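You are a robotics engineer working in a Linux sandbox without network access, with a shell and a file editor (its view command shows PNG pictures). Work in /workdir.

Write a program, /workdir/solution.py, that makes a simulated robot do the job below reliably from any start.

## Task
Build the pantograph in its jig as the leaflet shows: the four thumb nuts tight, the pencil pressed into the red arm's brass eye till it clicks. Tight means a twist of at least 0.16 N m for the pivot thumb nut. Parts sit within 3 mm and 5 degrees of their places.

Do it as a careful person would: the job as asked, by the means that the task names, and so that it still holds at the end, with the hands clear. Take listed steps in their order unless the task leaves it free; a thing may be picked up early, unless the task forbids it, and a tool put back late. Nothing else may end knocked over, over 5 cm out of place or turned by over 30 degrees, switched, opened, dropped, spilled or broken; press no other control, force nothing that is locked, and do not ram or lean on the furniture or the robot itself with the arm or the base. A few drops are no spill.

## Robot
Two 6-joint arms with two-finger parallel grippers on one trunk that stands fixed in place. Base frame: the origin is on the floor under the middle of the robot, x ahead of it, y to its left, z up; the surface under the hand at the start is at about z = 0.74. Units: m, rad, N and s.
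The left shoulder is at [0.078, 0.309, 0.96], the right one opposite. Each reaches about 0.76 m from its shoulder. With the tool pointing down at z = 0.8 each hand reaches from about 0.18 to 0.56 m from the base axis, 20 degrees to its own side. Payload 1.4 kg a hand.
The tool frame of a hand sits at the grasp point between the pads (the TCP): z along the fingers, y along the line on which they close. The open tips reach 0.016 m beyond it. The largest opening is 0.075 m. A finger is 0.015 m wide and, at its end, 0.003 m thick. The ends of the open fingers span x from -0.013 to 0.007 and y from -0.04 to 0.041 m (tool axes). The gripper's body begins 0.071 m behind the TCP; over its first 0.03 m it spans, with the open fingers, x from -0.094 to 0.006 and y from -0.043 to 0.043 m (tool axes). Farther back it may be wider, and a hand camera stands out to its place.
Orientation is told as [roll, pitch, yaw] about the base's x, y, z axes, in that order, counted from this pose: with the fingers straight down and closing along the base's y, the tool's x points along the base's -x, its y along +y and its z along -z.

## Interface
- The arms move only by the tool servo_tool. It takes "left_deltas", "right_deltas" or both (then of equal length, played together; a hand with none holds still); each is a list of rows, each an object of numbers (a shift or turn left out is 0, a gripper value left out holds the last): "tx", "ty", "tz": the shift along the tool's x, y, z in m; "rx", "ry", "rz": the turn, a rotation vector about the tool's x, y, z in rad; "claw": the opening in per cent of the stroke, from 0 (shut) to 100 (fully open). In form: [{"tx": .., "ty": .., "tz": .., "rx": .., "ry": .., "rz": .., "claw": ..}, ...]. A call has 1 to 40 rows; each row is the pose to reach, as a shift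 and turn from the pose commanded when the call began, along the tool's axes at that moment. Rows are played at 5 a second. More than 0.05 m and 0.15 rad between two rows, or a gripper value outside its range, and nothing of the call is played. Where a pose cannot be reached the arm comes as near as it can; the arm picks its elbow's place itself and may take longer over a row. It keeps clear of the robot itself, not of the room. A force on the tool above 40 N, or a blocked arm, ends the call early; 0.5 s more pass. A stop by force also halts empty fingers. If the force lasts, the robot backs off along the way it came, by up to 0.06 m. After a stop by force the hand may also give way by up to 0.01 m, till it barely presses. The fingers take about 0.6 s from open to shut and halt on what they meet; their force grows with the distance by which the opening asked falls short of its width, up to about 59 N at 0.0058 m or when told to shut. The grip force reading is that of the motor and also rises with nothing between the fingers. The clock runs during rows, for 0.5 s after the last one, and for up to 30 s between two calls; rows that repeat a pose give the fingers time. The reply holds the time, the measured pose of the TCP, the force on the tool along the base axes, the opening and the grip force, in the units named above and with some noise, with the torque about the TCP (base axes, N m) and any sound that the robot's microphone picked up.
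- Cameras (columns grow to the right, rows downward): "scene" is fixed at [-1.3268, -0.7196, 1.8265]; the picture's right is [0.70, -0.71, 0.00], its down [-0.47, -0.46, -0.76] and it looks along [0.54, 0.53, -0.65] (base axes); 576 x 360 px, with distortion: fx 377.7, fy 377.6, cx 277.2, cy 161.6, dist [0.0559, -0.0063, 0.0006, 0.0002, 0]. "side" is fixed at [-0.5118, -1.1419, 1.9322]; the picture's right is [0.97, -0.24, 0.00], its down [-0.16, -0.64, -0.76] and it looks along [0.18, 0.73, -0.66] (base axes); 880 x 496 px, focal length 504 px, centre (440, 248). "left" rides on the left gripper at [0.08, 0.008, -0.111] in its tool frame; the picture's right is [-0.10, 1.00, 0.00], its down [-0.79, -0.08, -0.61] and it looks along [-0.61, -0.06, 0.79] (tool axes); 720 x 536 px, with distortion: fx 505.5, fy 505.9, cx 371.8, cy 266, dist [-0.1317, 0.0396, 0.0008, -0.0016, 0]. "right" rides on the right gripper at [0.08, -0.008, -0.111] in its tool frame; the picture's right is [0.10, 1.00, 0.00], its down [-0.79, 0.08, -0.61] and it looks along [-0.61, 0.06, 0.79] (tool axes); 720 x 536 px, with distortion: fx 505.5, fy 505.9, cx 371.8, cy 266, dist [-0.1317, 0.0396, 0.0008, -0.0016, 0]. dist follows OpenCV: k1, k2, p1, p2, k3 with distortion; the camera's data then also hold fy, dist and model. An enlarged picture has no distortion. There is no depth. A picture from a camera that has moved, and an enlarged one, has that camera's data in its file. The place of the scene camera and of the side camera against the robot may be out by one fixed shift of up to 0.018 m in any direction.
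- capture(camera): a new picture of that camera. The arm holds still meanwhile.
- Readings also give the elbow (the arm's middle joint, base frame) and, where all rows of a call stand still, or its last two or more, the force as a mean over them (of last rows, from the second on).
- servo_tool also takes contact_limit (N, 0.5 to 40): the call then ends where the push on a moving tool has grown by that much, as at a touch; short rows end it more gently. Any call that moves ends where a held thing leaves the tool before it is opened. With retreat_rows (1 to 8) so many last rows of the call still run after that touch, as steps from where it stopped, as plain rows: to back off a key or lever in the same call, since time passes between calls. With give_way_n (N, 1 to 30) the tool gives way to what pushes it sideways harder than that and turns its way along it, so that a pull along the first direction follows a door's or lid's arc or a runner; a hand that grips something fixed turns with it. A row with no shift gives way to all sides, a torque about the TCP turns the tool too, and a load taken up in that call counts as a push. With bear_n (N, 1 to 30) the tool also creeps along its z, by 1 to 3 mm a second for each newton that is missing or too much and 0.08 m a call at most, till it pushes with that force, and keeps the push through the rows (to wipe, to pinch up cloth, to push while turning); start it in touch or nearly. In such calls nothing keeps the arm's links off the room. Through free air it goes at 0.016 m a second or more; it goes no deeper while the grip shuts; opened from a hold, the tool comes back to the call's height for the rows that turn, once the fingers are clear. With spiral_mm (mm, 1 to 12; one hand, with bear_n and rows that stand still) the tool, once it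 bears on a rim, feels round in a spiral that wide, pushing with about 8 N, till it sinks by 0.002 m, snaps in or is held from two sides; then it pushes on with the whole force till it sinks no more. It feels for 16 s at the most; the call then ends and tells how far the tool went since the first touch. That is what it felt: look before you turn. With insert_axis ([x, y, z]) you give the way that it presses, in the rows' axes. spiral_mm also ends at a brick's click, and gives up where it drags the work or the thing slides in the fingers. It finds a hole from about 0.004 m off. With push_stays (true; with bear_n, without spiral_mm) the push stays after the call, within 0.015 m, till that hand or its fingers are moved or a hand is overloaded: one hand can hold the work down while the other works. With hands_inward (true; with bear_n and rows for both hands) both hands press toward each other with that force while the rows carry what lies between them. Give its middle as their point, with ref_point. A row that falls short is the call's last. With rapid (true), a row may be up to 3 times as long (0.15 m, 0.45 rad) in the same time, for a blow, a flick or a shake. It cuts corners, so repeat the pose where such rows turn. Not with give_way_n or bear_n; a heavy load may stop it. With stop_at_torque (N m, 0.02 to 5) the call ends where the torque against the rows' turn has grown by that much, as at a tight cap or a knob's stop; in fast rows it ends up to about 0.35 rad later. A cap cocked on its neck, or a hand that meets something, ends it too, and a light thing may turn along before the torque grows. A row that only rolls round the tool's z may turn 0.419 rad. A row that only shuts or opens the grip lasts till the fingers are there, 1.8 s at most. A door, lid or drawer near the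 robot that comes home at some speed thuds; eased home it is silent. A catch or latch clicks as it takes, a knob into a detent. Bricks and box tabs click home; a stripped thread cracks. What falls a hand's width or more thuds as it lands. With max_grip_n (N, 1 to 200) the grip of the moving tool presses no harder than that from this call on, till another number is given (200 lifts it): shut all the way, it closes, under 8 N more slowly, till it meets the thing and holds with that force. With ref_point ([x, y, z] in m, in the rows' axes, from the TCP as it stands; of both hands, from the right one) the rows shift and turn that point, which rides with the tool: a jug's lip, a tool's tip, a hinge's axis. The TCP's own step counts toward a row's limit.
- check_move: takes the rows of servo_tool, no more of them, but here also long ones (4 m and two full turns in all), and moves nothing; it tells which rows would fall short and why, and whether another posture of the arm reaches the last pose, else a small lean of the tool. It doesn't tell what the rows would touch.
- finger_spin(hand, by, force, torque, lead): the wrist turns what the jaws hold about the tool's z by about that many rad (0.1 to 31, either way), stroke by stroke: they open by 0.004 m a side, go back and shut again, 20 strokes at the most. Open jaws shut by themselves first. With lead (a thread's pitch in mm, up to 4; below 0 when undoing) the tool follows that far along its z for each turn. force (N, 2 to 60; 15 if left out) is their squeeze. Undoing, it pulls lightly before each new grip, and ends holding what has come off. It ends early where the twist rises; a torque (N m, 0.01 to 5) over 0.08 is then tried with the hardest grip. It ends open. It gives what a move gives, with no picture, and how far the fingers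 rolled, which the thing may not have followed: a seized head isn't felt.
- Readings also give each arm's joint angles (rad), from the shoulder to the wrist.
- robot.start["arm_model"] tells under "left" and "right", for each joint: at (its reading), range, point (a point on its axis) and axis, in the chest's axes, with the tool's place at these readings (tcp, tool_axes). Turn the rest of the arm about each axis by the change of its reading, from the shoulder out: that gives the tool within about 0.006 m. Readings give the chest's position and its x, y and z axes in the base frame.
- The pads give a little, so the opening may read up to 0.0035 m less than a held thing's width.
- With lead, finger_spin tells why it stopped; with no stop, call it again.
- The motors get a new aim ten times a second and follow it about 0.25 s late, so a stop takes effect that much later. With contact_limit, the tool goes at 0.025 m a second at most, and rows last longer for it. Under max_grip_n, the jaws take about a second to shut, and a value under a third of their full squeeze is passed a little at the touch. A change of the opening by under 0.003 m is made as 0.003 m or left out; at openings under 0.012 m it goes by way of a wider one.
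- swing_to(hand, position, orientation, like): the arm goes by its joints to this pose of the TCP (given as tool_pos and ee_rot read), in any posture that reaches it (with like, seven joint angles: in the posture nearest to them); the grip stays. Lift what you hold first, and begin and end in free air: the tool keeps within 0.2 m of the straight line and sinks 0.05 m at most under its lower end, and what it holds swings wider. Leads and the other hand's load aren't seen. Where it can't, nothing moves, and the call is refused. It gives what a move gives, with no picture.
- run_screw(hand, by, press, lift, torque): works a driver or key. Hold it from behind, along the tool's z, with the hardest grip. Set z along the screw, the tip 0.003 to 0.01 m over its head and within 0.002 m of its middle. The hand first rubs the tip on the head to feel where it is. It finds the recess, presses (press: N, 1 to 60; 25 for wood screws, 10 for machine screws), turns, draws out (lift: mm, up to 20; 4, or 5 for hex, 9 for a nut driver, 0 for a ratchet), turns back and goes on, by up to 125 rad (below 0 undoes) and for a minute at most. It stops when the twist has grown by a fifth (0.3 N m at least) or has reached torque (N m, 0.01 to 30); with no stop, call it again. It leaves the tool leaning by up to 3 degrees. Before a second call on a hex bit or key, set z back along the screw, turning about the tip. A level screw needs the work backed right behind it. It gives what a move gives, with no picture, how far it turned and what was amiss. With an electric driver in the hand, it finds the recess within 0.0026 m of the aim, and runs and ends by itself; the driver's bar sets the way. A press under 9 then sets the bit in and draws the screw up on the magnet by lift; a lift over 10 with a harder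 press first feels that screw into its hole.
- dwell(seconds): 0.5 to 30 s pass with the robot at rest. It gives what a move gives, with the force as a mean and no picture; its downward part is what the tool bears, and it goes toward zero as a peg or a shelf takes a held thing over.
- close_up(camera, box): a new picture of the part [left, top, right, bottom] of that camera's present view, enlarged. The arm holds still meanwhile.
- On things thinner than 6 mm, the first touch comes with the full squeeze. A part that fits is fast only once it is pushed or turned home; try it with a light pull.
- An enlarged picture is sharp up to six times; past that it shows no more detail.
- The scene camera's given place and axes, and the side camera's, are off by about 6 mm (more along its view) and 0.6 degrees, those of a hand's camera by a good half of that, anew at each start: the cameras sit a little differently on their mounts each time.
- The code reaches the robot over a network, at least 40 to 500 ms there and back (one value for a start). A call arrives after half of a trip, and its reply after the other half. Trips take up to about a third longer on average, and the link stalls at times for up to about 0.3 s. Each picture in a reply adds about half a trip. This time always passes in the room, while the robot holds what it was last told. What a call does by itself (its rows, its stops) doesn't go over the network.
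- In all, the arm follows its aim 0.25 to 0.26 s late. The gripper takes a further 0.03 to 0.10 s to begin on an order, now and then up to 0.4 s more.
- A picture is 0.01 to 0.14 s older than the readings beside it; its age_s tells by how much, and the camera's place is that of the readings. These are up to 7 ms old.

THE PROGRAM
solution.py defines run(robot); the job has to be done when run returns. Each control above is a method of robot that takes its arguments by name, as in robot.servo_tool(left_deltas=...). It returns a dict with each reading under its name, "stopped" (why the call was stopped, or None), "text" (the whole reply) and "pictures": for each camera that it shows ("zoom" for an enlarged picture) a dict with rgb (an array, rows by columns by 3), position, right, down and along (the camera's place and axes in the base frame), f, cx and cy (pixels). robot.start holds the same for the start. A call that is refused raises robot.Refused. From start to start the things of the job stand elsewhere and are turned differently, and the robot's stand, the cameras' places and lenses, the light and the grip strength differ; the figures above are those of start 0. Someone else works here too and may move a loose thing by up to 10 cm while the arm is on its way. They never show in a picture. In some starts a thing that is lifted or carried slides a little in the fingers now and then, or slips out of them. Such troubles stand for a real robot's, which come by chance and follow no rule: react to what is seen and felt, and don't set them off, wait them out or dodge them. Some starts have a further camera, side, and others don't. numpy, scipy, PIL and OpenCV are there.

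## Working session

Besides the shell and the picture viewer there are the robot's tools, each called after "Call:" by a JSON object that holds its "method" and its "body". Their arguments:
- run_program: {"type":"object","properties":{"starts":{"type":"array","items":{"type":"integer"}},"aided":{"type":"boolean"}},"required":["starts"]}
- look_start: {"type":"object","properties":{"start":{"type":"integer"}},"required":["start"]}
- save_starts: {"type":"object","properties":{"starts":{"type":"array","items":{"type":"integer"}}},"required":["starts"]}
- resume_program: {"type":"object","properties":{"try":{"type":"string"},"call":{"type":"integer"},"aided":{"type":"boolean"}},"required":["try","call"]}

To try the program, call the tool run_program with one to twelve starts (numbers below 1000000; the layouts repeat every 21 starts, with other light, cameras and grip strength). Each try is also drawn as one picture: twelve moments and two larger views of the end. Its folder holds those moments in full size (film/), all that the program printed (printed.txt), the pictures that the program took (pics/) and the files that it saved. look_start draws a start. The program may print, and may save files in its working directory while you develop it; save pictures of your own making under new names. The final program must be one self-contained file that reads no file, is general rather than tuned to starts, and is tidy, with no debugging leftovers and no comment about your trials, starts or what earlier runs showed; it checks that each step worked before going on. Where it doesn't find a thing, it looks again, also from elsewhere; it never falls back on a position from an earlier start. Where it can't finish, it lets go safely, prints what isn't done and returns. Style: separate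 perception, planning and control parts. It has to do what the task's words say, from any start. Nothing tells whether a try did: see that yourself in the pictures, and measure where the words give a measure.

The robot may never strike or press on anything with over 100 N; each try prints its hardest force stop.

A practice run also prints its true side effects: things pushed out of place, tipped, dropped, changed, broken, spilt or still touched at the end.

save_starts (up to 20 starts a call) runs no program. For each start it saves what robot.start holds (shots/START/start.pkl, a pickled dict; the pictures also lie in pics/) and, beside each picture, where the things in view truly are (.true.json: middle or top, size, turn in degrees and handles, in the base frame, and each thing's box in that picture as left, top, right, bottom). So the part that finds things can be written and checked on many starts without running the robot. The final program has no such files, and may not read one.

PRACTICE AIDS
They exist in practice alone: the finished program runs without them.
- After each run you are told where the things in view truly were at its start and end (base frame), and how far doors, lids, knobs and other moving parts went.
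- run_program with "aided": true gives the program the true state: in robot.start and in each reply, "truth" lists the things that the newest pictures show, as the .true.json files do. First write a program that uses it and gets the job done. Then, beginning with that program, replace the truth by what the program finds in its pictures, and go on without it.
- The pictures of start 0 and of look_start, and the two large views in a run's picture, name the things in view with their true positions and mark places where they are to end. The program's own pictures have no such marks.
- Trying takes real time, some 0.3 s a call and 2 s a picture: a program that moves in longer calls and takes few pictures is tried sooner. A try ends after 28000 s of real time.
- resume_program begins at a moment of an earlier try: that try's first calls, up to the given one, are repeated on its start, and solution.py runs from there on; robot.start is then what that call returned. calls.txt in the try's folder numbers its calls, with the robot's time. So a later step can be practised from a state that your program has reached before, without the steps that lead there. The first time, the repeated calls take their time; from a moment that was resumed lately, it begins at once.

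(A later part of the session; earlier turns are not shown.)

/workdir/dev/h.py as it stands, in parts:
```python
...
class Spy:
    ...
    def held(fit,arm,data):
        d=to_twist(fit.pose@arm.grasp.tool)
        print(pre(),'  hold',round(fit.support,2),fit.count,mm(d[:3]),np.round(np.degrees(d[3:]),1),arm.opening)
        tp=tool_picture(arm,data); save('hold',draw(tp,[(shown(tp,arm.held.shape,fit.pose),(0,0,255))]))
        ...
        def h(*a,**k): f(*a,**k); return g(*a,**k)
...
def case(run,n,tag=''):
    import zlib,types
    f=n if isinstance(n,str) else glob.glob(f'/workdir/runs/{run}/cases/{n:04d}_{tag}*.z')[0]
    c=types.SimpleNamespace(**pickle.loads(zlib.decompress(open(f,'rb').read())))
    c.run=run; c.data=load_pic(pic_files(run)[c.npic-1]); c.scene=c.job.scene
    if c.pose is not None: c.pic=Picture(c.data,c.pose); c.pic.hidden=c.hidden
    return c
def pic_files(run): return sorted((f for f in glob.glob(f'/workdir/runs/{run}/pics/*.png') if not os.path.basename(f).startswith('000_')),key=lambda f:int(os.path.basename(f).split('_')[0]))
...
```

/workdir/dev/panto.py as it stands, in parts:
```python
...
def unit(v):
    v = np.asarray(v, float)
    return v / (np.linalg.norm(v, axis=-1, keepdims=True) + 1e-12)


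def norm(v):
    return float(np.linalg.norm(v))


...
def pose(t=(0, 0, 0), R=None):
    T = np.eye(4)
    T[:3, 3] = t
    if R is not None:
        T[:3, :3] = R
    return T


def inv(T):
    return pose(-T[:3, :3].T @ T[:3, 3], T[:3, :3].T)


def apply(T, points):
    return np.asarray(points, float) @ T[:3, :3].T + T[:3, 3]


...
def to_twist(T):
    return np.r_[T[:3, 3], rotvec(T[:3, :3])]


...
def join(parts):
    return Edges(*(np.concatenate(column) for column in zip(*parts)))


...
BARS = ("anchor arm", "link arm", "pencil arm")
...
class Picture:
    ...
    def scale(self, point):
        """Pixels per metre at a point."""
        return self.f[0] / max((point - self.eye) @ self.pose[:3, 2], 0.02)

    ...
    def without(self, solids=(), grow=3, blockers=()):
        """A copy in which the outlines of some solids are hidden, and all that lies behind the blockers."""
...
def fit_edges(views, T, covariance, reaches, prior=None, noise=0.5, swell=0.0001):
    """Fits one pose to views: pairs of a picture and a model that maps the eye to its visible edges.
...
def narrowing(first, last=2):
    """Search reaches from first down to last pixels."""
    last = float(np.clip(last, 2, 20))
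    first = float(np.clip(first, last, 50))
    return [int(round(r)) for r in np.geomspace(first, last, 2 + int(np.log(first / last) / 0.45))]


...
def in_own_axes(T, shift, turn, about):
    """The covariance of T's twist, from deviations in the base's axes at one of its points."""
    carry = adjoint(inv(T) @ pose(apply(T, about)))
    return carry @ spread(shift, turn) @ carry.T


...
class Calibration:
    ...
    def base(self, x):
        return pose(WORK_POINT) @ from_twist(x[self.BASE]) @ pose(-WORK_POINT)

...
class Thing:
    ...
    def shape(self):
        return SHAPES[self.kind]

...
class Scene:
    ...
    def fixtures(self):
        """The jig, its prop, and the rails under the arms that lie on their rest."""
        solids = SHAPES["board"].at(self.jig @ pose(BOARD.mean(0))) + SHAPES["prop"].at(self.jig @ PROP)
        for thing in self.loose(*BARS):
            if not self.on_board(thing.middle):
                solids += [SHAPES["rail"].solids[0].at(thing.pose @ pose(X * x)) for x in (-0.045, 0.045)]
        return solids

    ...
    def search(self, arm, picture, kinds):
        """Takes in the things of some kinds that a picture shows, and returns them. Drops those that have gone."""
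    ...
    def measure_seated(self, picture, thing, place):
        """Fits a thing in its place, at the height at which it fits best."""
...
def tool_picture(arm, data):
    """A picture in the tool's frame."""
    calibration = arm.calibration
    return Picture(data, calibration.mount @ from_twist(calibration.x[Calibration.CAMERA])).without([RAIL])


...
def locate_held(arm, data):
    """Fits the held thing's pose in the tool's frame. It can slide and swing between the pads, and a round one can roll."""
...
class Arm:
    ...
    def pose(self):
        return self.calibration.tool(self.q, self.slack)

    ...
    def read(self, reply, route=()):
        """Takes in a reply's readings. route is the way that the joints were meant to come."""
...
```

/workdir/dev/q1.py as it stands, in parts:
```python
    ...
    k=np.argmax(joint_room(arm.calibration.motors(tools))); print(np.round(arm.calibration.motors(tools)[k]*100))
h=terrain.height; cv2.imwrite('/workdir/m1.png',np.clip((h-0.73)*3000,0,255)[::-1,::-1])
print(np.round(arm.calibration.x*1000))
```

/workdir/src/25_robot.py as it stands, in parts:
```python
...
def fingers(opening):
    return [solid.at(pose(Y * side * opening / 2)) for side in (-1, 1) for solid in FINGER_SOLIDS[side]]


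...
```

```bash
cd /workdir; cat > dev/plugs.py <<'E'
import sys,re,glob,numpy as np
SE={'far':(214.5,0),'left':(107.2,90),'right':(107.2,-90),'tracer':(0,0),'anchor':(0,180)}
tot=ok=0
for f in sorted(glob.glob(f'/workdir/runs/{sys.argv[1]}/printed.txt')):
    step=None; out=[]; line=''
    for l in open(f):
        m=re.search(r'STEP (.*)',l)
        if m: step=m.group(1).strip(); continue
        if step not in SE: continue
        m=re.search(r' pick .* (left|right) (final|RELAY) \S+ (\S+) .*-> .* L(\d+) y(\S+)',l)
        if m:
            final=m.group(2)=='final'
            if line: out.append(line)
            line=f'{step:6} {m.group(1)[0]} w{float(m.group(3))*1000:.0f} L{m.group(4)}:' if final else ''
        m=re.search(r'work \[(.*?)\] tilt (\S+) \[(.*?)\]',l)
        if m and line:
            p=np.array(m.group(1).split(),float)-(*SE[step],0); h=16 if step=='anchor' else 8.85
            if abs(p[:2]).max()<30: 
                d=abs(p[:2])-h
                line+=f' ({d[0]:.0f},{d[1]:.0f},{p[2]:.1f})'
        m=re.search(r'seated .* (\S+) \d+ \[(.*)\]',l)
        if m and line: line+=f' S{m.group(1)}/{m.group(2).split()[2]}'
        if not l.startswith('[') and line: line+=' !!'+l.strip()[-30:]
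    if line: out.append(line)
    print(f.split('/')[-2]); print('\n'.join('  '+o for o in out))
E
python dev/plugs.py '047*'; cat dev/v043/panto.py | sed -n '/def plug/,/raise Trouble/p'
```

```text
047_start33
  far    r w18 L41: (1,-1,-12.1) S0.88/0.4
  left   r w6 L28: (2,-1,-11.3) S0.96/-0.3
  right  r w6 L58: (0,-1,-9.4) S0.8/0.1
  anchor l w32 L10: (-2,1,-14.7) S0.93/-1.1
  tracer r w6 L58: !!st does not go into its socket
  tracer r w18 L28: !!racer post is not where it was
  tracer l w6 L58: (3,4,-1.1) (-0,1,-10.0) S0.77/-0.
047_start34
  far    l w18 L10: (3,4,-4.9) (5,3,-5.0) (5,4,-4.9) (-1,-1,-12.4) S0.76/0.5
  left   l w18 L0: (3,4,-5.0) (6,3,-5.1) (6,4,-5.0) (2,3,-5.4) (2,3,-5.9) !!d pose is now the measured one
  left   l w18 L0: (5,4,-5.7) (6,4,-6.0) S0.47/2. S0.41/8.8 S0.41/9.6 !!post does not sit in its place
  right  l w18 L0: (3,4,-5.2) (6,3,-5.8) S0.49/8.4 S0.55/-1.
  left   l w18 L0: (3,4,-4.4) (6,3,-5.1) (7,4,-5.4) (1,3,-6.2) S0.3/8.5 S0.44/-3.4 S0.32/8. !!post does not sit in its place
  left   l w18 L20: (0,0,-5.4) (-1,-0,-7.1) S0.94/0.3
  anchor l w32 L20: (-1,-0,-20.6) S1.0/-1.1
  tracer l w6 L44: (-2,1,-2.0) (0,0,-10.7) S0.98/2.4
047_start35
  far    r w6 L46: (1,-2,-12.1) S0.96/-0.3
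  left   r w6 L46: (-1,-1,-11.0) S0.98/-0.3
  right  l w6 L58: (0,-0,-9.1) S0.79/0.2
  anchor r w6 L41: (2,-1,-16.8) S0.81/3.7 !!lock does not sit in its place
  anchor l w32 L0: (-0,1,-17.6) S0.89/-0.4
  tracer l w6 L58: !!to 0.0167 m on the tracer post
  tracer l w6 L58: (0,-1,-8.5) S0.91/0.1
047_start36
  far    l w18 L41: (0,-1,-11.6) S0.88/-0.1
  left   l w18 L46: (1,-1,-8.2) S0.96/0.
  right  r w18 L41: (1,-1,-9.4) S0.95/-0.1
  anchor l w32 L0: (-1,-0,-19.7) S0.99/-1.2
  tracer l w6 L44: (6,3,-4.5) (11,4,-3.0) (3,2,-9.5) S0.75/5.9 !!post does not sit in its place
  tracer l w18 L0: (2,4,-5.8) (9,5,-5.4) (8,3,-6.9) S0.42/-1.8 S0.47/7.8 S0.45/7.9 !!post does not sit in its place
  tracer l w18 L0: !!st does not go into its socket
  tracer l w6 L58: (1,-0,-9.1) S0.8/-0.
047_start37
  far    l w18 L41: (2,2,-3.8) (4,4,-3.6) (3,3,-3.3) (-0,-0,-10.8) S0.86/-0.3
  left   l w18 L46: (0,-0,-6.5) S0.86/0.2
  right  r w6 L41: (1,-1,-10.2) S0.91/0.
  anchor l w32 L0: (-1,0,-18.5) S0.99/-1.3
  tracer l w6 L44: (-2,-0,-2.6) (5,2,-4.5) (4,2,-9.5) S0.76/5.8 !!post does not sit in its place
  tracer l w18 L0: (3,4,-4.2) (7,4,-4.5) (-1,-0,-12.2) S0.88/-0.4
047_start38
  left   l w18 L20: (-0,-0,-9.3) S0.94/-0.4
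  right  l w6 L54: (1,-0,-9.4) S0.97/0.
  far    l w6 L58: (-1,0,-9.3) S0.84/0.4 !!chor: no anchor block is found !!chor: no anchor block is found
  tracer l w6 L44: (-2,-1,-1.5) (1,1,-2.7) (0,3,-8.0) S0.96/3. !!post does not sit in its place
  tracer l w18 L0: (14,10,-6.3) S0.49/9. S0.61/-3.5 !!chor: no anchor block is found !!chor: no anchor block is found !!'right joint', 'tracer joint']
047_start39
  far    l w18 L50: (2,-0,-10.3) S0.85/0.
  left   r w6 L41: (2,-2,-13.1) S0.98/-0.4
  right  r w6 L48: (2,-0,-6.7) S1.0/-0.2
  anchor l w32 L0: (-2,0,-19.2) S0.94/-2.2 !!eback (most recent call last): !! "<string>", line 204, in play !!panto.py", line 2466, in build !!self.perform(step) !!~~~~~~~~~~~~^^^^^^ !!ile "<string>", line 106, in g !!nto.py", line 2345, in perform !!tep.kind, self.fit_part)(step) !!~~~~~~~~~~~~~~~~~~~~~~~~^^^^^^ !!to.py", line 2364, in fit_part !!thing, arm = self.place(step) !!~~~~~~~~~~^^^^^^ !!panto.py", line 2353, in place !!move = self.fetch(step) !!panto.py", line 2301, in fetch !!self.set_down(move.arm) !!~~~~~~~~~~~~~^^^^^^^^^^ !!to.py", line 2446, in set_down !!self.let_go(arm) !!~~~~~~~~~~~^^^^^ !!anto.py", line 2081, in let_go !!arm.grasp.width + FINGER_ROOM) !!^^^^^^^^^^^^^^^^^^^^^^^^^^^^^^ !!/panto.py", line 1868, in grip !!_first=True, max_grip_n=force) !!^^^^^^^^^^^^^^^^^^^^^^^^^^^^^^ !!ile "<string>", line 106, in g !!v/panto.py", line 1800, in run !!* 2 * (opening > self.opening) !!~~~~^~~~~~~~~~~~~~~~~~~~~~~~~~ !!y non-int of type 'numpy.bool' !!'right joint', 'tracer joint']
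047_start40
  far    r w18 L41: !!st does not go into its socket
  far    l w18 L46: (1,-1,-11.3) S0.67/-0.6
  left   r w18 L35: (0,-1,-9.2) S0.92/-0.2
  right  r w6 L44: (-1,-1,-10.1) S0.75/0.5
  anchor r w6 L54: (0,-1,-16.4) S0.87/-0.2 !!d pose is now the measured one
  tracer l w6 L58: (1,0,-6.7) S0.82/0.3
047_start41
  far    r w6 L46: (1,-1,-10.5) S0.95/-0.3
  left   r w6 L41: (0,-0,-10.9) S0.95/-0.2
  right  r w18 L41: (-0,-0,-9.1) S0.89/-0.3
  anchor r w32 L46: (1,3,-18.6) S0.83/0.3 !!racer: no tracer post is found !!racer: no tracer post is found !!racer: no tracer post is found !!racer: no tracer post is found !!'right joint', 'tracer joint']
047_start44
  far    l w6 L54: (0,-1,-9.6) S0.74/-0.2
  left   l w6 L58: (2,0,-10.2) S0.91/0.5 !!cannot be brought to its place !!cannot be brought to its place !!cannot be brought to its place !!cannot be brought to its place !!'right joint', 'tracer joint']
047_start46
  far    r w18 L50: (-1,-0,-9.4) S0.86/0.3
  left   r w18 L46: (2,0,-10.5) S0.91/0.2
  right  r w18 L50: (1,-1,-8.9) S0.91/0.3 !!cannot be brought to its place !!cannot be brought to its place !!eback (most recent call last): !! "<string>", line 204, in play !!panto.py", line 2466, in build !!self.perform(step) !!~~~~~~~~~~~~^^^^^^ !!ile "<string>", line 106, in g !!nto.py", line 2345, in perform !!tep.kind, self.fit_part)(step) !!~~~~~~~~~~~~~~~~~~~~~~~~^^^^^^ !!to.py", line 2364, in fit_part !!thing, arm = self.place(step) !!~~~~~~~~~~^^^^^^ !!panto.py", line 2353, in place !!move = self.fetch(step) !!panto.py", line 2301, in fetch !!self.set_down(move.arm) !!~~~~~~~~~~~~~^^^^^^^^^^ !!to.py", line 2446, in set_down !!self.let_go(arm) !!~~~~~~~~~~~^^^^^ !!anto.py", line 2081, in let_go !!arm.grasp.width + FINGER_ROOM) !!^^^^^^^^^^^^^^^^^^^^^^^^^^^^^^ !!/panto.py",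 line 1868, in grip !!_first=True, max_grip_n=force) !!^^^^^^^^^^^^^^^^^^^^^^^^^^^^^^ !!ile "<string>", line 106, in g !!v/panto.py", line 1800, in run !!* 2 * (opening > self.opening) !!~~~~^~~~~~~~~~~~~~~~~~~~~~~~~~ !!y non-int of type 'numpy.bool' !!'right joint', 'tracer joint']
047_start48
  far    l w6 L50: (1,-1,-11.0) S0.96/-0.3
  left   r w6 L58: (3,3,-1.4) (2,4,-1.8) (-1,0,-9.8) S0.77/-0. !!cannot be brought to its place !!cannot be brought to its place !!cannot be brought to its place !!cannot be brought to its place !!'right joint', 'tracer joint']
    def plug(self, arm, seat):
        """Dips one corner of a square peg into its socket, pushes it into the socket's corner, and rights it."""
        block = arm.held.shape.pieces[0]
        outward = apply(inv(seat), arm.chain.shoulder)[:2] < 0
        for corner in CORNERS + CORNERS[:2]:
            signs = np.where(outward, 1, -1) * corner
            low = block.centre + block.half * (*signs, -1)
            toward = unit(seat[:3, :3] @ (*signs, 0))
            depth = self.scene.jig[2, 3] - apply(seat, low)[2]
            tilted = turned(seat, np.cross(Z, toward) * 0.08, apply(seat, low))
            over = shifted(tilted, Z * (depth - 0.0015) - toward * 0.001)
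            arm.move(shifted(over, Z * 0.016) @ inv(arm.hold))
            self.check_hold(arm)
            drop = arm.poise(over, low, np.array([0.5, 0.5, 1, 30, 30, 10]) / 1000)
            arm.work([(None, -Z * 1.5, 2), (None, toward * 4 - Z * 1.5, 2), (None, toward * 4 - Z * 2, 2),
                      (shifted(seat, Z * (depth - 0.006)), toward * 2 - Z * 3, 7), (seat, -Z * 5, 3)], low, drop + 0.001)
            if arm.load[2, 3] < seat[2, 3] + 0.0015:
                return
            arm.move(shifted(arm.pose, Z * 0.022), 0.004)
        raise Trouble(f"the {arm.held.kind} does not go into its socket")
```

```bash
cd /workdir; cat > dev/mo.py <<'E'
import cv2,numpy as np,sys,glob
# mo.py cols width run:n[,n..] ...
cols,w=int(sys.argv[1]),int(sys.argv[2]); ims=[]
for a in sys.argv[3:]:
    run,ns=a.split(':')
    if '_' not in run: run=sorted(glob.glob(f'/workdir/runs/*_start{run}'))[-1].split('/')[-1]
    for n in ns.split(','):
        f=glob.glob(f'/workdir/runs/{run}/o/{int(n):04d}_*.jpg')[0]
        im=cv2.imread(f); im=cv2.resize(im,(w,w*536//720),interpolation=cv2.INTER_AREA); cv2.putText(im,f'{run[4:]} {n}',(5,20),0,0.6,(255,0,255),2); ims.append(im)
while len(ims)%cols: ims.append(ims[0]*0)
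cv2.imwrite('/workdir/m1.png',np.vstack([np.hstack(ims[i:i+cols]) for i in range(0,len(ims),cols)]))
E
python dev/mo.py 2 720 34:87,305,362,373
```

```text
(no output)
```

View /workdir/m1.png

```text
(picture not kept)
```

```bash
cd /workdir; cat src/30_vision.py; sed -n 1,156p src/15_shapes.py
```

```text
# ----------------------------------------------------------------------------
# Perception: pictures, and the fitting of edge models to them
# ----------------------------------------------------------------------------

Fit = namedtuple("Fit", "pose information support count")


def reported_pose(data):
    u, _, vt = np.linalg.svd(np.stack([data["right"], data["down"], data["along"]], 1))
    return pose(data["position"], u @ vt)


class Picture:
    """One picture, with its lens, its camera's pose and what hides parts of it."""

    def __init__(self, data, camera):
        self.rgb, self.pose = np.asarray(data["rgb"]), camera
        self.height, self.width = self.rgb.shape[:2]
        self.f = np.array([data["f"], data.get("fy", data["f"])])
        self.centre = np.array([data["cx"], data["cy"]]) - 0.5
        self.dist = np.array(data.get("dist", np.zeros(5)), float)
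        self.smooth = cv2.GaussianBlur(self.rgb.astype(np.float32), (0, 0), 0.8)
        self.hidden = np.zeros((self.height, self.width), np.uint8)
        self.blockers = []

    @property
    def eye(self):
        return self.pose[:3, 3]

    def project(self, points):
        p = (np.asarray(points, float) - self.eye) @ self.pose[:3, :3]
        xy = p[..., :2] / np.maximum(p[..., 2:], 1e-3)
        x, y = xy[..., 0], xy[..., 1]
        r2 = np.minimum(x * x + y * y, 1.5)
        k1, k2, p1, p2, k3 = self.dist
        gain = 1 + r2 * (k1 + r2 * (k2 + r2 * k3))
        near = r2 < 1.5
        bent = np.stack([x * gain + near * (2 * p1 * x * y + p2 * (r2 + 2 * x * x)),
                         y * gain + near * (2 * p2 * x * y + p1 * (r2 + 2 * y * y))], -1)
        return self.centre + self.f * bent

    def rays(self, pixels):
        K = np.array([[self.f[0], 0, self.centre[0]], [0, self.f[1], self.centre[1]], [0, 0, 1]])
        xy = cv2.undistortPointsIter(np.array(pixels, float).reshape(-1, 1, 2), K, self.dist,
                                     None, None, (3, 30, 1e-8)).reshape(-1, 2)
        return unit(np.c_[xy, np.ones(len(xy))]) @ self.pose[:3, :3].T

    def on_level(self, pixels, z):
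        rays = self.rays(pixels)
        return self.eye + rays * ((z - self.eye[2]) / np.minimum(rays[:, 2], -1e-3))[:, None]

    def nearest(self, pixel, point, firmness):
        """What a pixel shows nearest to a point, where a change of height counts firmness times as much."""
        ray = self.rays(pixel)[0]
        weighted = ray * (1, 1, firmness ** 2)
        return self.eye + ray * ((point - self.eye) @ weighted) / (ray @ weighted)

    def scale(self, point):
        """Pixels per metre at a point."""
        return self.f[0] / max((point - self.eye) @ self.pose[:3, 2], 0.02)

    def shows(self, pixels, border=2):
        at = np.round(np.clip(pixels, -9, 9999)).astype(int)
        u, v = at[..., 0], at[..., 1]
        inside = (u >= border) & (v >= border) & (u < self.width - border) & (v < self.height - border)
        return inside & (self.hidden[np.clip(v, 0, self.height - 1), np.clip(u, 0, self.width - 1)] == 0)

    def sees(self, points):
        seen = self.shows(self.project(points))
        for solid in self.blockers:
            seen &= ~solid.hides(points, self.eye, -0.0003)
        return seen

    def sample(self, image, pixels):
        at = np.asarray(pixels, np.float32).reshape(len(pixels), -1, 2)
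        found = cv2.remap(image, at[..., 0], at[..., 1], cv2.INTER_LINEAR, borderMode=cv2.BORDER_REPLICATE)
        return found.reshape(np.shape(pixels)[:-1] + image.shape[2:])

    def colours(self, pixels):
        return self.sample(self.smooth, pixels)

    def paint(self, mask, points, grow=0):
        """Fills the convex outline of some points in a mask."""
        ahead = (points - self.eye) @ self.pose[:3, 2] > 0.005
        if ahead.sum() >= 3:
            outline = cv2.convexHull(np.clip(self.project(points[ahead]), -4000, 4000).astype(np.float32))
            outline = np.round(outline * 4).astype(np.int32)
            cv2.fillConvexPoly(mask, outline, 1, shift=2)
            if grow >= 1:
                cv2.polylines(mask, [outline], True, 1, int(2 * grow), shift=2)
        return mask

    def without(self, solids=(), grow=3, blockers=()):
        """A copy in which the outlines of some solids are hidden, and all that lies behind the blockers."""
        other = copy.copy(self)
        other.hidden, other.blockers = self.hidden.copy(), self.blockers + list(blockers)
        for solid in solids:
            other.paint(other.hidden, solid.corners, grow)
        return other


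def seek_edges(picture, edges, T, reach):
    """Looks across each model edge for the picture's edge, up to reach pixels away."""
    edges = some(edges, picture.sees(apply(T, edges.point)))
    placed = moved(edges, T)
    at = picture.project(placed.point)
    along = unit(picture.project(placed.point + placed.tangent * 1e-4) - at)
    normal = np.c_[-along[:, 1], along[:, 0]]
    inward = picture.project(placed.point + placed.inward * 1e-4) - at
    normal *= np.where((normal * inward).sum(1) < 0, -1, 1)[:, None]
    keep = picture.shows(at + 2 * normal) & picture.shows(at - 2 * normal)
    if not keep.any():
        return np.zeros((0, 3)), np.zeros((0, 2)), np.zeros((0, 2)), np.zeros(0)
    at, normal, along, colour = at[keep], normal[keep], along[keep], edges.colour[keep]
    steps = np.arange(-reach - 2, reach + 2.01, 0.5)
    track = at[:, None] + normal[:, None] * steps[:, None]
    values = sum(picture.colours(track + k * along[:, None]) for k in (-1, 0, 1)) / 3
    slope = np.gradient(values, 0.5, axis=1) / np.sqrt(values.mean(2, keepdims=True) + 10)
    strength = np.where(colour.any(1)[:, None], np.einsum("nsc,nc->ns", slope, colour), np.linalg.norm(slope, axis=2))
    strength *= picture.shows(track, 0)
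    peak = np.zeros(strength.shape, bool)
    peak[:, 2:-2] = (strength[:, 2:-2] >= strength[:, 1:-3]) & (strength[:, 2:-2] > strength[:, 3:-1])
    merit = np.sqrt(np.maximum(strength, 0)) * peak * np.exp(-0.6 * (steps / reach) ** 2)
    best, rows = merit.argmax(1), np.arange(len(at))
    top = strength[rows, best] * peak[rows, best]
    mass = np.maximum(strength - 0.6 * top[:, None], 0) * (abs(steps - steps[best, None]) <= 1.5)
    offset = (mass * steps).sum(1) / (mass.sum(1) + 1e-9)
    return edges.point[keep], at + normal * offset[:, None], normal, np.clip((top - 0.15) / 0.35, 0, 1)


def fit_edges(views, T, covariance, reaches, prior=None, noise=0.5, swell=0.0001):
    """Fits one pose to views: pairs of a picture and a model that maps the eye to its visible edges.

    All edges may seem to lie too far in or out together, by about swell.
    """
    prior = T if prior is None else prior
    stiffness = np.linalg.inv(covariance)
    information, support, count = np.zeros((6, 6)), 0.0, 0
    for reach in reaches:
        found = [seek_edges(picture, model(apply(inv(T), picture.eye)), T, reach) for picture, model in views]
        count = sum(len(f[0]) for f in found)
        if count < 6:
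            return Fit(prior, np.zeros((6, 6)), 0.0, count)
        for tolerance in (0.6, 0.35, 0.25):
            rows, misses, weights, swellings = [], [], [], []
            for (picture, _), (points, pixels, normal, weight) in zip(views, found):
                at = picture.project(apply(T, points) + np.vstack([0 * X, T[:3, :3].T * 1e-5])[:, None])
                slope = ((at[1:] - at[0]) * normal).sum(2).T / 1e-5
                rows.append(np.c_[slope, np.cross(points, slope)])
                misses.append(((pixels - at[0]) * normal).sum(1))
                weights.append(weight)
                swellings.append(np.linalg.norm(slope, axis=1) * swell)
            J, miss, weight, swelling = map(np.concatenate, (rows, misses, weights, swellings))
            limit = max(reach * tolerance, 0.5)
            trust = weight / (1 + (miss / limit) ** 2) ** 2 / max(noise, reach / 4) ** 2
            shared = trust * swelling
            weighted = J.T * trust - np.outer(J.T @ shared, shared) / (1 + shared @ swelling)
            information = weighted @ J
            step = np.linalg.solve(information + stiffness, weighted @ miss - stiffness @ to_twist(inv(prior) @ T))
            T = T @ from_twist(step)
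        support = float(np.mean((weight > 0.3) & (abs(miss - J @ step) < max(1.0, reach / 3))))
    return Fit(T, information, support, count)


def narrowing(first, last=2):
    """Search reaches from first down to last pixels."""
    last = float(np.clip(last, 2, 20))
    first = float(np.clip(first, last, 50))
    return [int(round(r)) for r in np.geomspace(first, last, 2 + int(np.log(first / last) / 0.45))]
# ----------------------------------------------------------------------------
# Shapes, and the edges that they show to an eye
# ----------------------------------------------------------------------------

Edges = namedtuple("Edges", "point tangent inward colour")
ANY, DARK, LIGHT = (0, 0, 0), (-1, -1, -1), (1, 1, 1)


def join(parts):
    return Edges(*(np.concatenate(column) for column in zip(*parts)))


def some(edges, keep):
    return Edges(*(column[keep] for column in edges))


def moved(edges, T):
    R = T[:3, :3]
    return Edges(apply(T, edges.point), edges.tangent @ R.T, edges.inward @ R.T, edges.colour)


def line_edges(a, b, inward, count, colour=ANY, trim=0.1):
    """Samples of a straight edge. colour is how the inside differs from the outside, if known."""
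    a, b = np.array(a, float), np.array(b, float)
    along = np.linspace(trim, 1 - trim, count)[:, None]
    return Edges(a + (b - a) * along, *(np.tile(unit(v), (count, 1)) for v in (b - a, inward, colour)))


def outline_edges(corners, count, colour=ANY, trim=0.15):
    corners = np.array(corners, float)
    middle = corners.mean(0)
    return join([line_edges(a, b, middle - (a + b) / 2, count, colour, trim)
                 for a, b in zip(corners, np.roll(corners, -1, 0))])


def ring_edges(centre, radius, count, colour=ANY):
    a = (np.arange(count) + 0.5) / count * 2 * np.pi
    out = np.c_[np.cos(a), np.sin(a), 0 * a]
    return Edges(centre + radius * out, np.cross(Z, out), -out, np.tile(unit(colour), (count, 1)))


def square(centre, side):
    return centre + side / 2 * np.array([[-1, -1, 0], [1, -1, 0], [1, 1, 0], [-1, 1, 0]])


class Block:
    """A box about the z axis, with rounded edges."""

    def __init__(self, stuff, length, width, bottom, top, colour=ANY, rounding=0.0, creases=False):
        self.stuff = stuff
        self.centre = Z * (bottom + top) / 2
        self.half = np.array([length, width, top - bottom]) / 2
        self.colour, self.rounding, self.creases = colour, rounding, creases
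        self.solid = Solid(box_corners(self.centre - self.half, self.centre + self.half))

    def edges(self, eye):
        core, parts = self.half - self.rounding, []
        for k, a, b in itertools.product(range(3), (-1, 1), (-1, 1)):
            i, j = (k + 1) % 3, (k + 2) % 3
            axis, first, second = np.eye(3)[k], a * np.eye(3)[i], b * np.eye(3)[j]
            middle = self.centre + (first + second) * core
            facing = [(eye - middle) @ side > self.rounding for side in (first, second)]
            if facing[0] != facing[1]:
                out, colour = unit(np.cross(axis, eye - middle)), self.colour
                out *= np.sign(out @ (first + second))
            elif facing[0] and self.creases:
                out, colour = unit(first + second), ANY
            else:
                continue
            middle = middle + out * self.rounding
            inward = -out if facing[0] != facing[1] else first - second
            count = int(np.clip(core[k] / 0.001, 3, 30))
            parts.append(line_edges(middle - axis * core[k], middle + axis * core[k], inward, count, colour,
                                    min(0.25, 0.0008 / core[k])))
        return join(parts)


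class Round:
    """A cylinder or cone about the z axis. ends tells which of its two rims show as edges."""

    def __init__(self, stuff, bottom, top, lower, upper=None, colour=ANY, ends=(True, True), creases=False):
        self.stuff = stuff
        self.rims = ((bottom, lower), (top, lower if upper is None else upper))
        self.colour, self.ends, self.creases = colour, ends, creases
        self.solid = Solid(np.vstack([ring_edges(Z * z, max(r, 1e-4), 12).point for z, r in self.rims]))

    def edges(self, eye):
        (bottom, lower), (top, upper) = self.rims
        slope = (upper - lower) / (top - bottom)
        limit = (lower + slope * (eye[2] - bottom)) / max(norm(eye[:2]), 1e-6)
        parts = [line_edges(X, Y, Z, 0)]
        if abs(limit) < 1:
            for side in (-1, 1):
                out = level(heading(eye) + side * np.arccos(limit))
                parts.append(line_edges(Z * bottom + out * lower, Z * top + out * upper, -out,
                                        int(np.clip((top - bottom) / 0.0018, 1, 20)), self.colour, 0.15))
        for (z, radius), sign, shown in zip(self.rims, (-1, 1), self.ends):
            if shown:
                ring = ring_edges(Z * z, radius, int(np.clip(radius / 0.0004, 8, 36)), self.colour)
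                wall = -ring.inward @ level(heading(eye)) > limit
                if (eye[2] - z) * sign > 0:
                    parts.append(some(ring, ~wall | self.creases))
                else:
                    parts.append(some(ring._replace(inward=ring.inward * 0.1 - sign * Z), wall))
        return join(parts)


class Mark:
    """A round hole or rim in a top face."""
    solid = None

    def __init__(self, centre, radius):
        self.centre = np.array(centre, float)
        self.ring = ring_edges(self.centre, radius, int(np.clip(radius / 0.0003, 14, 36)))

    def edges(self, eye):
        return some(self.ring, np.full(len(self.ring.point), unit(eye - self.centre)[2] > 0.2))


def skin(solid, spacing):
    """Points all over a body's surface."""
    points = []
    for triangle in solid.corners[ConvexHull(solid.corners).simplices]:
        count = int(np.linalg.norm(triangle - np.roll(triangle, 1, 0), axis=1).max() / spacing * 1.5) + 1
        points += [np.array([i, j, count - i - j]) @ triangle / count for i in range(count + 1) for j in range(count + 1 - i)]
    points = np.vstack([solid.corners, points])
    first = np.unique(np.round(points / spacing), axis=0, return_index=True)[1]
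    return points[np.union1d(first, np.arange(len(solid.corners)))]


class Shape:
    """Pieces that make up a thing. Its true edges may lie off theirs by the roughness."""

    def __init__(self, *pieces, roughness=0.00012):
        self.pieces, self.roughness = pieces, roughness
        self.solids = [piece.solid for piece in pieces if piece.solid]
        self.corners = np.vstack([solid.corners for solid in self.solids])
        self.skin = np.vstack([skin(solid, 0.006) for solid in self.solids])
        self.middle = (self.corners.min(0) + self.corners.max(0)) / 2

    def fine_skin(self):
        return np.vstack([skin(solid, 0.002) for solid in self.solids])

    def edges(self, eye):
        parts = []
        for piece in self.pieces:
            edges = piece.edges(eye)
            for solid in self.solids:
                if solid is not piece.solid:
                    edges = some(edges, ~solid.hides(edges.point, eye, -0.0002))
            parts.append(edges)
        return join(parts)

    def at(self, T):
        return [solid.at(T) for solid in self.solids]
```

```bash
cd /workdir; cat > dev/d1.py <<'E'
exec(open('/workdir/dev/h.py').read())
import glob
np.set_printoptions(precision=1,suppress=True)
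for run in sorted(glob.glob('/workdir/runs/047_*')):
    run=run.split('/')[-1]; out=[]
    for f in sorted(glob.glob(f'/workdir/runs/{run}/cases/*_seated.z')):
        c=case(run,f)
        if c.thing.kind in BARS: continue
        f0=c.scene.measure_seated(c.pic,c.thing,c.T)
        if f0.support<0.7 or abs(f0.pose[2,3]-c.T[2,3])>0.0012: continue
        others=[s for o in c.scene.things if o is not c.thing and o.seat for s in o.solids]
        pic=c.pic.without(blockers=others+c.scene.fixtures()[:1]); scale=pic.scale(c.T[:3,3])
        T=f0.pose
        for k in range(2):
            cov=in_own_axes(T,(0.005,0.005,0.005),0.02,c.thing.shape.middle)
            fit=fit_edges([(pic,c.thing.shape.edges)],T,cov,narrowing(6,3*c.thing.shape.roughness*scale)); T=fit.pose
        mid=apply(c.T,c.thing.shape.middle); los=unit(mid-pic.eye); d=apply(T,c.thing.shape.middle)-mid
        out.append(f"{c.thing.kind[:3]}{'lr'[int(c.data['cx'] is None) if 0 else 'right' in pic_files(run)[c.npic-2]]}:{d@los/norm(mid-pic.eye)*100:.1f}%@{np.degrees(np.arcsin(-los[2])):.0f}")
    print(run,' '.join(out),flush=True)
E
python dev/d1.py
```

```text
047_start33 pivr:0.5%@31 pivr:0.6%@44 pivl:0.2%@21 ancl:0.9%@55 tral:0.8%@13 thul:-1.6%@56 thur:-0.5%@57 thur:-0.0%@40 thur:-0.9%@58
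047_start34 pivl:-2.4%@54 pivl:0.0%@44 ancl:0.5%@79
047_start35 pivl:0.3%@29 pivl:0.1%@33 pivl:-0.1%@20 ancl:-0.5%@62 tral:-1.0%@25 thul:0.5%@29 thur:-0.1%@48 penr:1.4%@52
047_start36 pivl:0.3%@33 pivl:-0.5%@29 pivl:-0.6%@29 tral:-0.2%@17 thul:-1.1%@57 thul:-0.6%@35
047_start37 pivl:1.0%@28 pivl:0.2%@26 pivr:0.6%@36 tral:-0.2%@59 thur:-0.2%@44
047_start38 pivl:1.1%@46 pivl:0.2%@26 pivl:0.2%@19
047_start39 pivl:0.6%@23 pivr:0.9%@35 pivl:0.6%@27
047_start40 pivr:0.4%@35 pivr:-0.4%@87 ancl:0.2%@25 tral:-1.3%@18 thul:-0.3%@28 thul:-0.5%@55
047_start41 pivr:0.5%@31 pivr:0.5%@34 pivr:-0.0%@31 ancl:0.5%@26
047_start44 pivl:0.2%@24 pivl:-1.6%@22
047_start46 pivl:-0.8%@24 pivl:-0.7%@26 pivl:-0.4%@24
047_start48 pivl:0.1%@28 pivl:0.0%@21
```

```bash
cd /workdir; cat > dev/d2.py <<'E'
exec(open('/workdir/dev/h.py').read())
import glob
np.set_printoptions(precision=1,suppress=True)
run=sys.argv[1]
for n in sys.argv[2:]:
    c=case(run,int(n),'held'); arm=c.arm; shape=arm.held.shape
    f0=locate_held(arm,c.data); base=tool_picture(arm,c.data); scale=base.scale(f0.pose[:3,3])
    nominal=inv(arm.grasp.tool); mid=apply(nominal,shape.middle); los=unit(mid-base.eye); out=[]
    for pic,swell in ((base.without(blockers=fingers(arm.grasp.width+0.0008)),1e-4),(base.without(blockers=fingers(arm.grasp.width+0.0008)),3e-4),(base.without(fingers(arm.grasp.width),4),1e-4),(base.without(fingers(arm.grasp.width),8),1e-4)):
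        T=f0.pose
        for k in range(3):
            cov=in_own_axes(T,(0.005,0.0004,0.005),(0.008,0.1,0.008),arm.grasp.point)
            fit=fit_edges([(pic,shape.edges)],T,cov,narrowing(5,3*shape.roughness*scale),swell=swell); T=fit.pose
        C=np.linalg.inv(fit.information+np.linalg.inv(cov)); l=T[:3,:3].T@los
        out.append(f"{(apply(T,shape.middle)-mid)@los*1000:5.1f}±{np.sqrt(l@C[:3,:3]@l)*1000:.1f} sw{np.degrees(to_twist(T@arm.grasp.tool)[4]):5.1f} ({fit.count},{fit.support:.2f})")
    print(n,arm.held.kind[:6],f'prior {(apply(arm.hold,shape.middle)-mid)@los*1000:.1f} now {(apply(f0.pose,shape.middle)-mid)@los*1000:.1f}',' | '.join(out))
E
python dev/d2.py 047_start34 84 87 95 135 138 144 241 244 278 305 370 373; dev/pl 047_start37 '/STEP tracer/,/STEP yellow/' | cut -c1-150
```

```text
84 pivot  prior 0.8 now 1.5   5.9±1.1 sw  5.7 (77,0.52) |   7.2±1.9 sw  6.6 (77,0.42) |   1.0±0.8 sw  2.1 (54,0.80) |   1.1±0.9 sw  2.2 (53,0.79)
87 pivot  prior 1.5 now 3.0   6.5±1.2 sw  1.8 (77,0.56) |   7.7±2.0 sw  2.3 (77,0.36) |   1.8±0.6 sw -0.7 (53,0.83) |   1.9±0.6 sw -0.7 (51,0.86)
95 pivot  prior 3.0 now 3.4   6.3±1.2 sw  1.2 (77,0.56) |   6.6±1.5 sw  1.2 (77,0.51) |   2.8±0.8 sw -0.3 (53,0.83) |   2.8±0.8 sw -0.3 (51,0.84)
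135 pivot  prior 0.8 now 2.6   3.9±1.0 sw  2.1 (76,0.71) |   8.4±2.2 sw  4.0 (77,0.35) |   2.9±0.9 sw  1.7 (49,0.84) |   2.9±0.9 sw  1.7 (47,0.83)
138 pivot  prior 2.6 now 3.0   4.4±1.1 sw  2.5 (76,0.63) |   8.4±2.1 sw  4.2 (77,0.39) |   2.6±0.8 sw  1.7 (49,0.84) |   2.6±0.8 sw  1.7 (49,0.84)
144 pivot  prior 3.0 now 3.5   6.5±1.0 sw  3.3 (76,0.49) |   6.7±1.3 sw  3.3 (76,0.49) |   3.7±1.0 sw  1.9 (49,0.82) |   3.7±1.0 sw  1.9 (50,0.82)
241 pivot  prior 0.5 now -1.2  -0.7±1.1 sw  0.8 (75,0.61) |   2.7±1.4 sw  2.3 (76,0.42) |  -5.6±1.0 sw -2.8 (50,0.84) |  -5.7±1.0 sw -2.8 (49,0.84)
244 pivot  prior -1.2 now -0.9   0.2±1.1 sw  1.3 (75,0.65) |   2.8±2.1 sw  2.3 (76,0.46) |  -4.5±1.0 sw -1.9 (49,0.88) |  -4.4±1.0 sw -1.8 (48,0.88)
278 pivot  prior 0.1 now 2.4   3.6±0.8 sw  1.8 (75,0.72) |   3.9±0.9 sw  1.9 (76,0.72) |   3.6±0.9 sw  1.8 (49,0.82) |   3.7±0.9 sw  1.8 (49,0.82)
305 pivot  prior 4.7 now 6.1   7.4±1.2 sw  3.7 (77,0.49) |   7.5±1.5 sw  3.7 (77,0.49) |   3.4±0.9 sw  1.7 (49,0.86) |   3.3±0.9 sw  1.7 (48,0.85)
370 anchor prior 1.0 now 0.7   0.7±0.2 sw -1.9 (117,0.88) |   0.7±0.2 sw -1.9 (117,0.87) |   1.0±0.2 sw -2.3 (91,0.85) |   1.0±0.2 sw -2.3 (90,0.82)
373 anchor prior 0.7 now 0.7   0.7±0.2 sw -1.9 (117,0.89) |   0.7±0.2 sw -1.9 (117,0.88) |   0.9±0.2 sw -2.2 (91,0.85) |   0.9±0.2 sw -2.2 (90,0.84)
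[188 416s] STEP tracer
[192 429s]  pick tracer post 0.65 right RELAY 9.5 0.018  [ 502 -341  759] L5 y-71 -> [425  -7 779] L0 y-30 lying
[196 438s]   measure tracer post 0.81 83 [ 1.  -0.3  0.4] [ 508.7 -361.4  749.5] yaw -112 tilt 92.3
[206 453s]   hold 0.71 80 [2.  0.4 1.7] [-0.1  1.  -0. ] 0.0173
[207 458s]   work [ 25.  -75.4   7.9] tilt 90.0 [0.6, 0.9, 4.3] 
[213 474s]  pick tracer post 0.76 left final 6.0 0.006  [401   6 777] L46 y-31 -> [394  79 795] L44 y90 lying
[217 482s]   measure tracer post 0.96 69 [ 1.9 -1.3 -0.3] [445.9 -21.8 768.5] yaw -125 tilt 89.9
[226 499s]   hold 0.73 49 [ 3.7 -0.4 -0.4] [-1.2 -4.9  1.2] 0.0041
[229 503s]   hold 0.56 48 [ 3.3 -0.3 -0.5] [-0.8 -4.6  0.9] 0.0041
[235 516s]   work [-6.4  8.5 -2.6] tilt 0.7 [-2.2, 3.3, 10.3] 
[239 520s]   hold 0.8 40 [-3.4  0.7 -0.4] [ 3.3  6.1 -2.1] 0.0041
[245 534s]   work [ 13.9 -10.9  -4.5] tilt 1.5 [1.4, -0.8, 5.5] 
[249 539s]   hold 0.75 40 [-5.9  0.1  3.5] [1.7 6.1 0.4] 0.0041
[255 552s]   work [12.7 10.9 -9.5] tilt 0.7 [2.0, 0.7, 7.2] 
[259 556s]   seated tracer post 0.76 41 [-0.6  1.3  5.8]
tracer: the tracer post does not sit in its place
[259 556s] REGROUP [('left', None, 0.0182)]
[260 560s] STEP tracer
[262 566s]  pick tracer post 0.74 left final 2.1 0.018  [394  77 796] L2 y-5 -> [393  71 780] L0 y0 
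[266 571s]   measure tracer post 0.77 73 [ 0.1 -0.4 -2.9] [396.8  75.8 757. ] yaw -2 tilt 2.4
[274 582s]   hold 0.82 76 [-5.6 -0.1  5.5] [ 1.6  3.6 -0.2] 0.017
[277 585s]   hold 0.84 77 [-6.3 -0.2  6.3] [ 1.9  3.9 -0.1] 0.017
[281 596s]   work [-11.7  12.8  -4.2] tilt 1.1 [-2.7, 3.5, 7.7] 
[285 600s]   hold 0.74 77 [-6.2 -0.2  6.3] [1.5 4.1 0.2] 0.017
[288 609s]   work [ 15.7 -13.   -4.5] tilt 1.5 [1.3, -0.5, 7.4] 
[292 613s]   hold 0.79 77 [-6.2 -0.2  6.2] [1.4 3.8 0.4] 0.017
[294 621s]   work [ -8.   -8.5 -12.2] tilt 0.2 [-3.0, 1.9, 4.7] 
[298 625s]   seated tracer post 0.88 59 [-0.3 -0.1 -0.4]
[298 625s] STEP yellow arm
[932 1934s] STEP tracer nut
[935 1954s]  inspect: not seen thumb nut [ 694.7 -179.3  749.2] True
[935 1954s]  pick thumb nut 0.34 right RELAY 11.8 0.028 rough [ 680 -187  755] L44 y28 -> False 
[939 1975s]   measure thumb nut 0.24 87 [-3.  10.6  2.4] [ 691.7 -168.8  742.4] yaw 0 tilt 0.9
tracer nut: the thumb nut is not where it was
[939 1975s] REGROUP [('right', None, 0.04)]
[940 1979s] STEP tracer nut
[940 1979s] seek [ 694.7 -179.3  749.2]
[946 1991s] survey
[966 2041s]  pick thumb nut 0.74 right final 2.3 0.026  [ 413 -358  758] L21 y-15 -> [392  68 805] L20 y45 
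[970 2047s]   measure thumb nut 0.72 78 [-1.2  0.7 -0.1] [ 416.2 -358.7  739.9] yaw -0 tilt 1.5
[978 2061s]   hold 0.73 79 [-2.6  0.4  1.6] [ 0.1 -1.4 -0. ] 0.0248
[981 2064s]   hold 0.8 79 [-2.9  0.5  2.1] [ 0.1 -1.3 -0. ] 0.0248
[987 2074s]   work [-0.1 -0.4 36.3] tilt 0.6 [-2.4, -3.0, 4.7] 
[991 2077s]   hold 0.81 79 [-2.9  0.4  2.2] [ 0.3 -1.3 -0.1] 0.0248
[997 2087s]   work [-1.  -1.2 36.1] tilt 0.2 [-2.8, -3.6, 5.0] 
[1001 2091s]   hold 0.75 79 [-3.   0.4  2.2] [ 0.3 -1.2 -0.1] 0.0248
[1007 2101s]   work [ 1.   0.3 30.9] tilt 0.7 [0.1, 0.4, 1.2] 
[1011 2105s]   seated thumb nut 0.67 75 [-0.2  0.1  5.6]
[1011 2105s]  strokes ('left', array([   0.,   52., -120.]))
[1068 2301s]   twists 0.07 0.08 0.06 0.08 0.07 0.06 0.04 0.07 0.07 0.05 0.04 0.06 -0.31!11/15 -0.33!0/15 -0.21!0/15
[1070 2301s]   seated thumb nut 0.73 74 [-0.6 -1.   1.2]
[1070 2301s] STEP pencil
[1070 2301s] seek [ 417.3 -359.4  749.2]
[1078 2322s] survey
[1098 2375s]  pick pencil in stand 0.66 right final 2.0 0.008  [ 439 -285  816] L0 y9 -> [ 393 -111  819] L0 y30 
[1102 2381s]   measure pencil in stand 0.92 193 [ 0.9  0.7 -2.1] [ 443.2 -283.7  740.3] yaw 68 tilt 0.2
pencil: the fingers closed to 0.0140 m on the pencil in stand
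[1106 2388s] REGROUP [('right', None, 0.014)]
[1107 2391s] STEP pencil
[1109 2394s]  pick pencil in stand 0.65 right final 2.0 0.008  [ 441 -284  817] L1 y-22 -> [ 393 -111  819] L0 y30 
[1113 2400s]   measure pencil in stand 0.74 189 [ 1.5  0.5 -2.5] [ 444.2 -283.5  740.2] yaw 68 tilt 0.7
[1121 2415s]   hold 0.69 101 [0.4 0.2 1.8] [-0.  -0.5  0. ] 0.006
[1124 2418s]   hold 0.68 101 [0.8 0.3 1.2] [ 0.1 -0.8  0. ] 0.006
[1128 2426s]   work [  -0.7 -180.3   18.6] tilt 0.5 [-2.1, -1.1, -0.1] 
[1130 2431s]   work [   1.5 -177.3  -15.9] tilt 0.8 [1.9, 1.2, 4.4] 
[1131 2433s]   work [   0.7 -178.1  -17.7] tilt 0.3 [-2.4, 0.0, 12.4] 
[1132 2435s]   work [   0.2 -178.2  -18.6] tilt 0.4 [3.0, 3.1, 13.4] 
[1133 2437s]   work [   0.3 -178.2  -18.8] tilt 0.4 [-0.8, 0.0, 9.4] 
[1134 2439s]   work [   0.1 -178.4  -19.3] tilt 0.4 [0.4, 1.7, 15.9] 
[1135 2441s]   work [  -0.3 -178.5  -19.9] tilt 0.3 [-3.2, -0.4, 20.1] 
[1136 2444s]   work [  -0.5 -178.1  -20.5] tilt 0.4 [-1.3, 0.1, 24.0] 
[1137 2446s]   work [  -1.5 -178.6  -21.4] tilt 0.4 [0.1, 0.1, 27.3] 
[1138 2449s]   work [  -3.9 -180.1  -25.8] tilt 0.9 [-1.1, -0.4, 30.7] 
[1139 2451s]   work [  -4.9 -180.9  -27. ] tilt 1.1 [0.0, 0.2, 34.0] 
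[1140 2453s]   work [  -0.3 -177.5  -18.4] tilt 0.5 [0.6, 1.1, 6.4] 
[1144 2457s]   seated pencil 0.4 77 [ 0.3 -0.6  8.3]
[1147 2460s]   seated pencil 0.51 77 [-1.1  0.7  2. ]
[1150 2464s]   seated pencil 0.45 77 [-0.8  1.6 -0.5]
pencil: the pencil does not sit in its place
[1150 2464s] REGROUP [('right', None, 0.0747)]
[1151 2468s] STEP pencil
[1153 2471s]  inspect: not seen pencil [ 395.1 -107.2  790.1] True
[1153 2471s]  pick pencil 0.5 right final 2.0 0.008  [ 393 -109  816] L1 y45 -> [ 393 -111  819] L0 y45 
[1157 2477s]   measure pencil 0.78 67 [1.7 0.6 0.2] [ 396.7 -106.2  741.8] yaw 120 tilt 1.1
pencil: the fingers closed to 0.0145 m on the pencil
[1161 2484s] REGROUP [('right', None, 0.0145)]
[1162 2487s] STEP pencil
[1164 2490s]  inspect: not seen pencil [ 395.9 -105.6  790.3] True
[1164 2490s]  pick pencil 0.35 right final 2.1 0.008  [ 393 -107  815] L10 y30 -> [ 392 -111  818] L10 y30 
[1168 2495s]   measure pencil 0.87 68 [-0.4 -0.2  0.3] [ 396.3 -106.3  742.2] yaw 118 tilt 1.0
pencil: the fingers closed to 0.0143 m on the pencil
RESULT 2512s {'tracer': 1, 'left nut': 1, 'tracer nut': 1, 'pencil': 4} undone ['pencil', 'far joint', 'left joint', 'right joint', 'tracer joint']
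```

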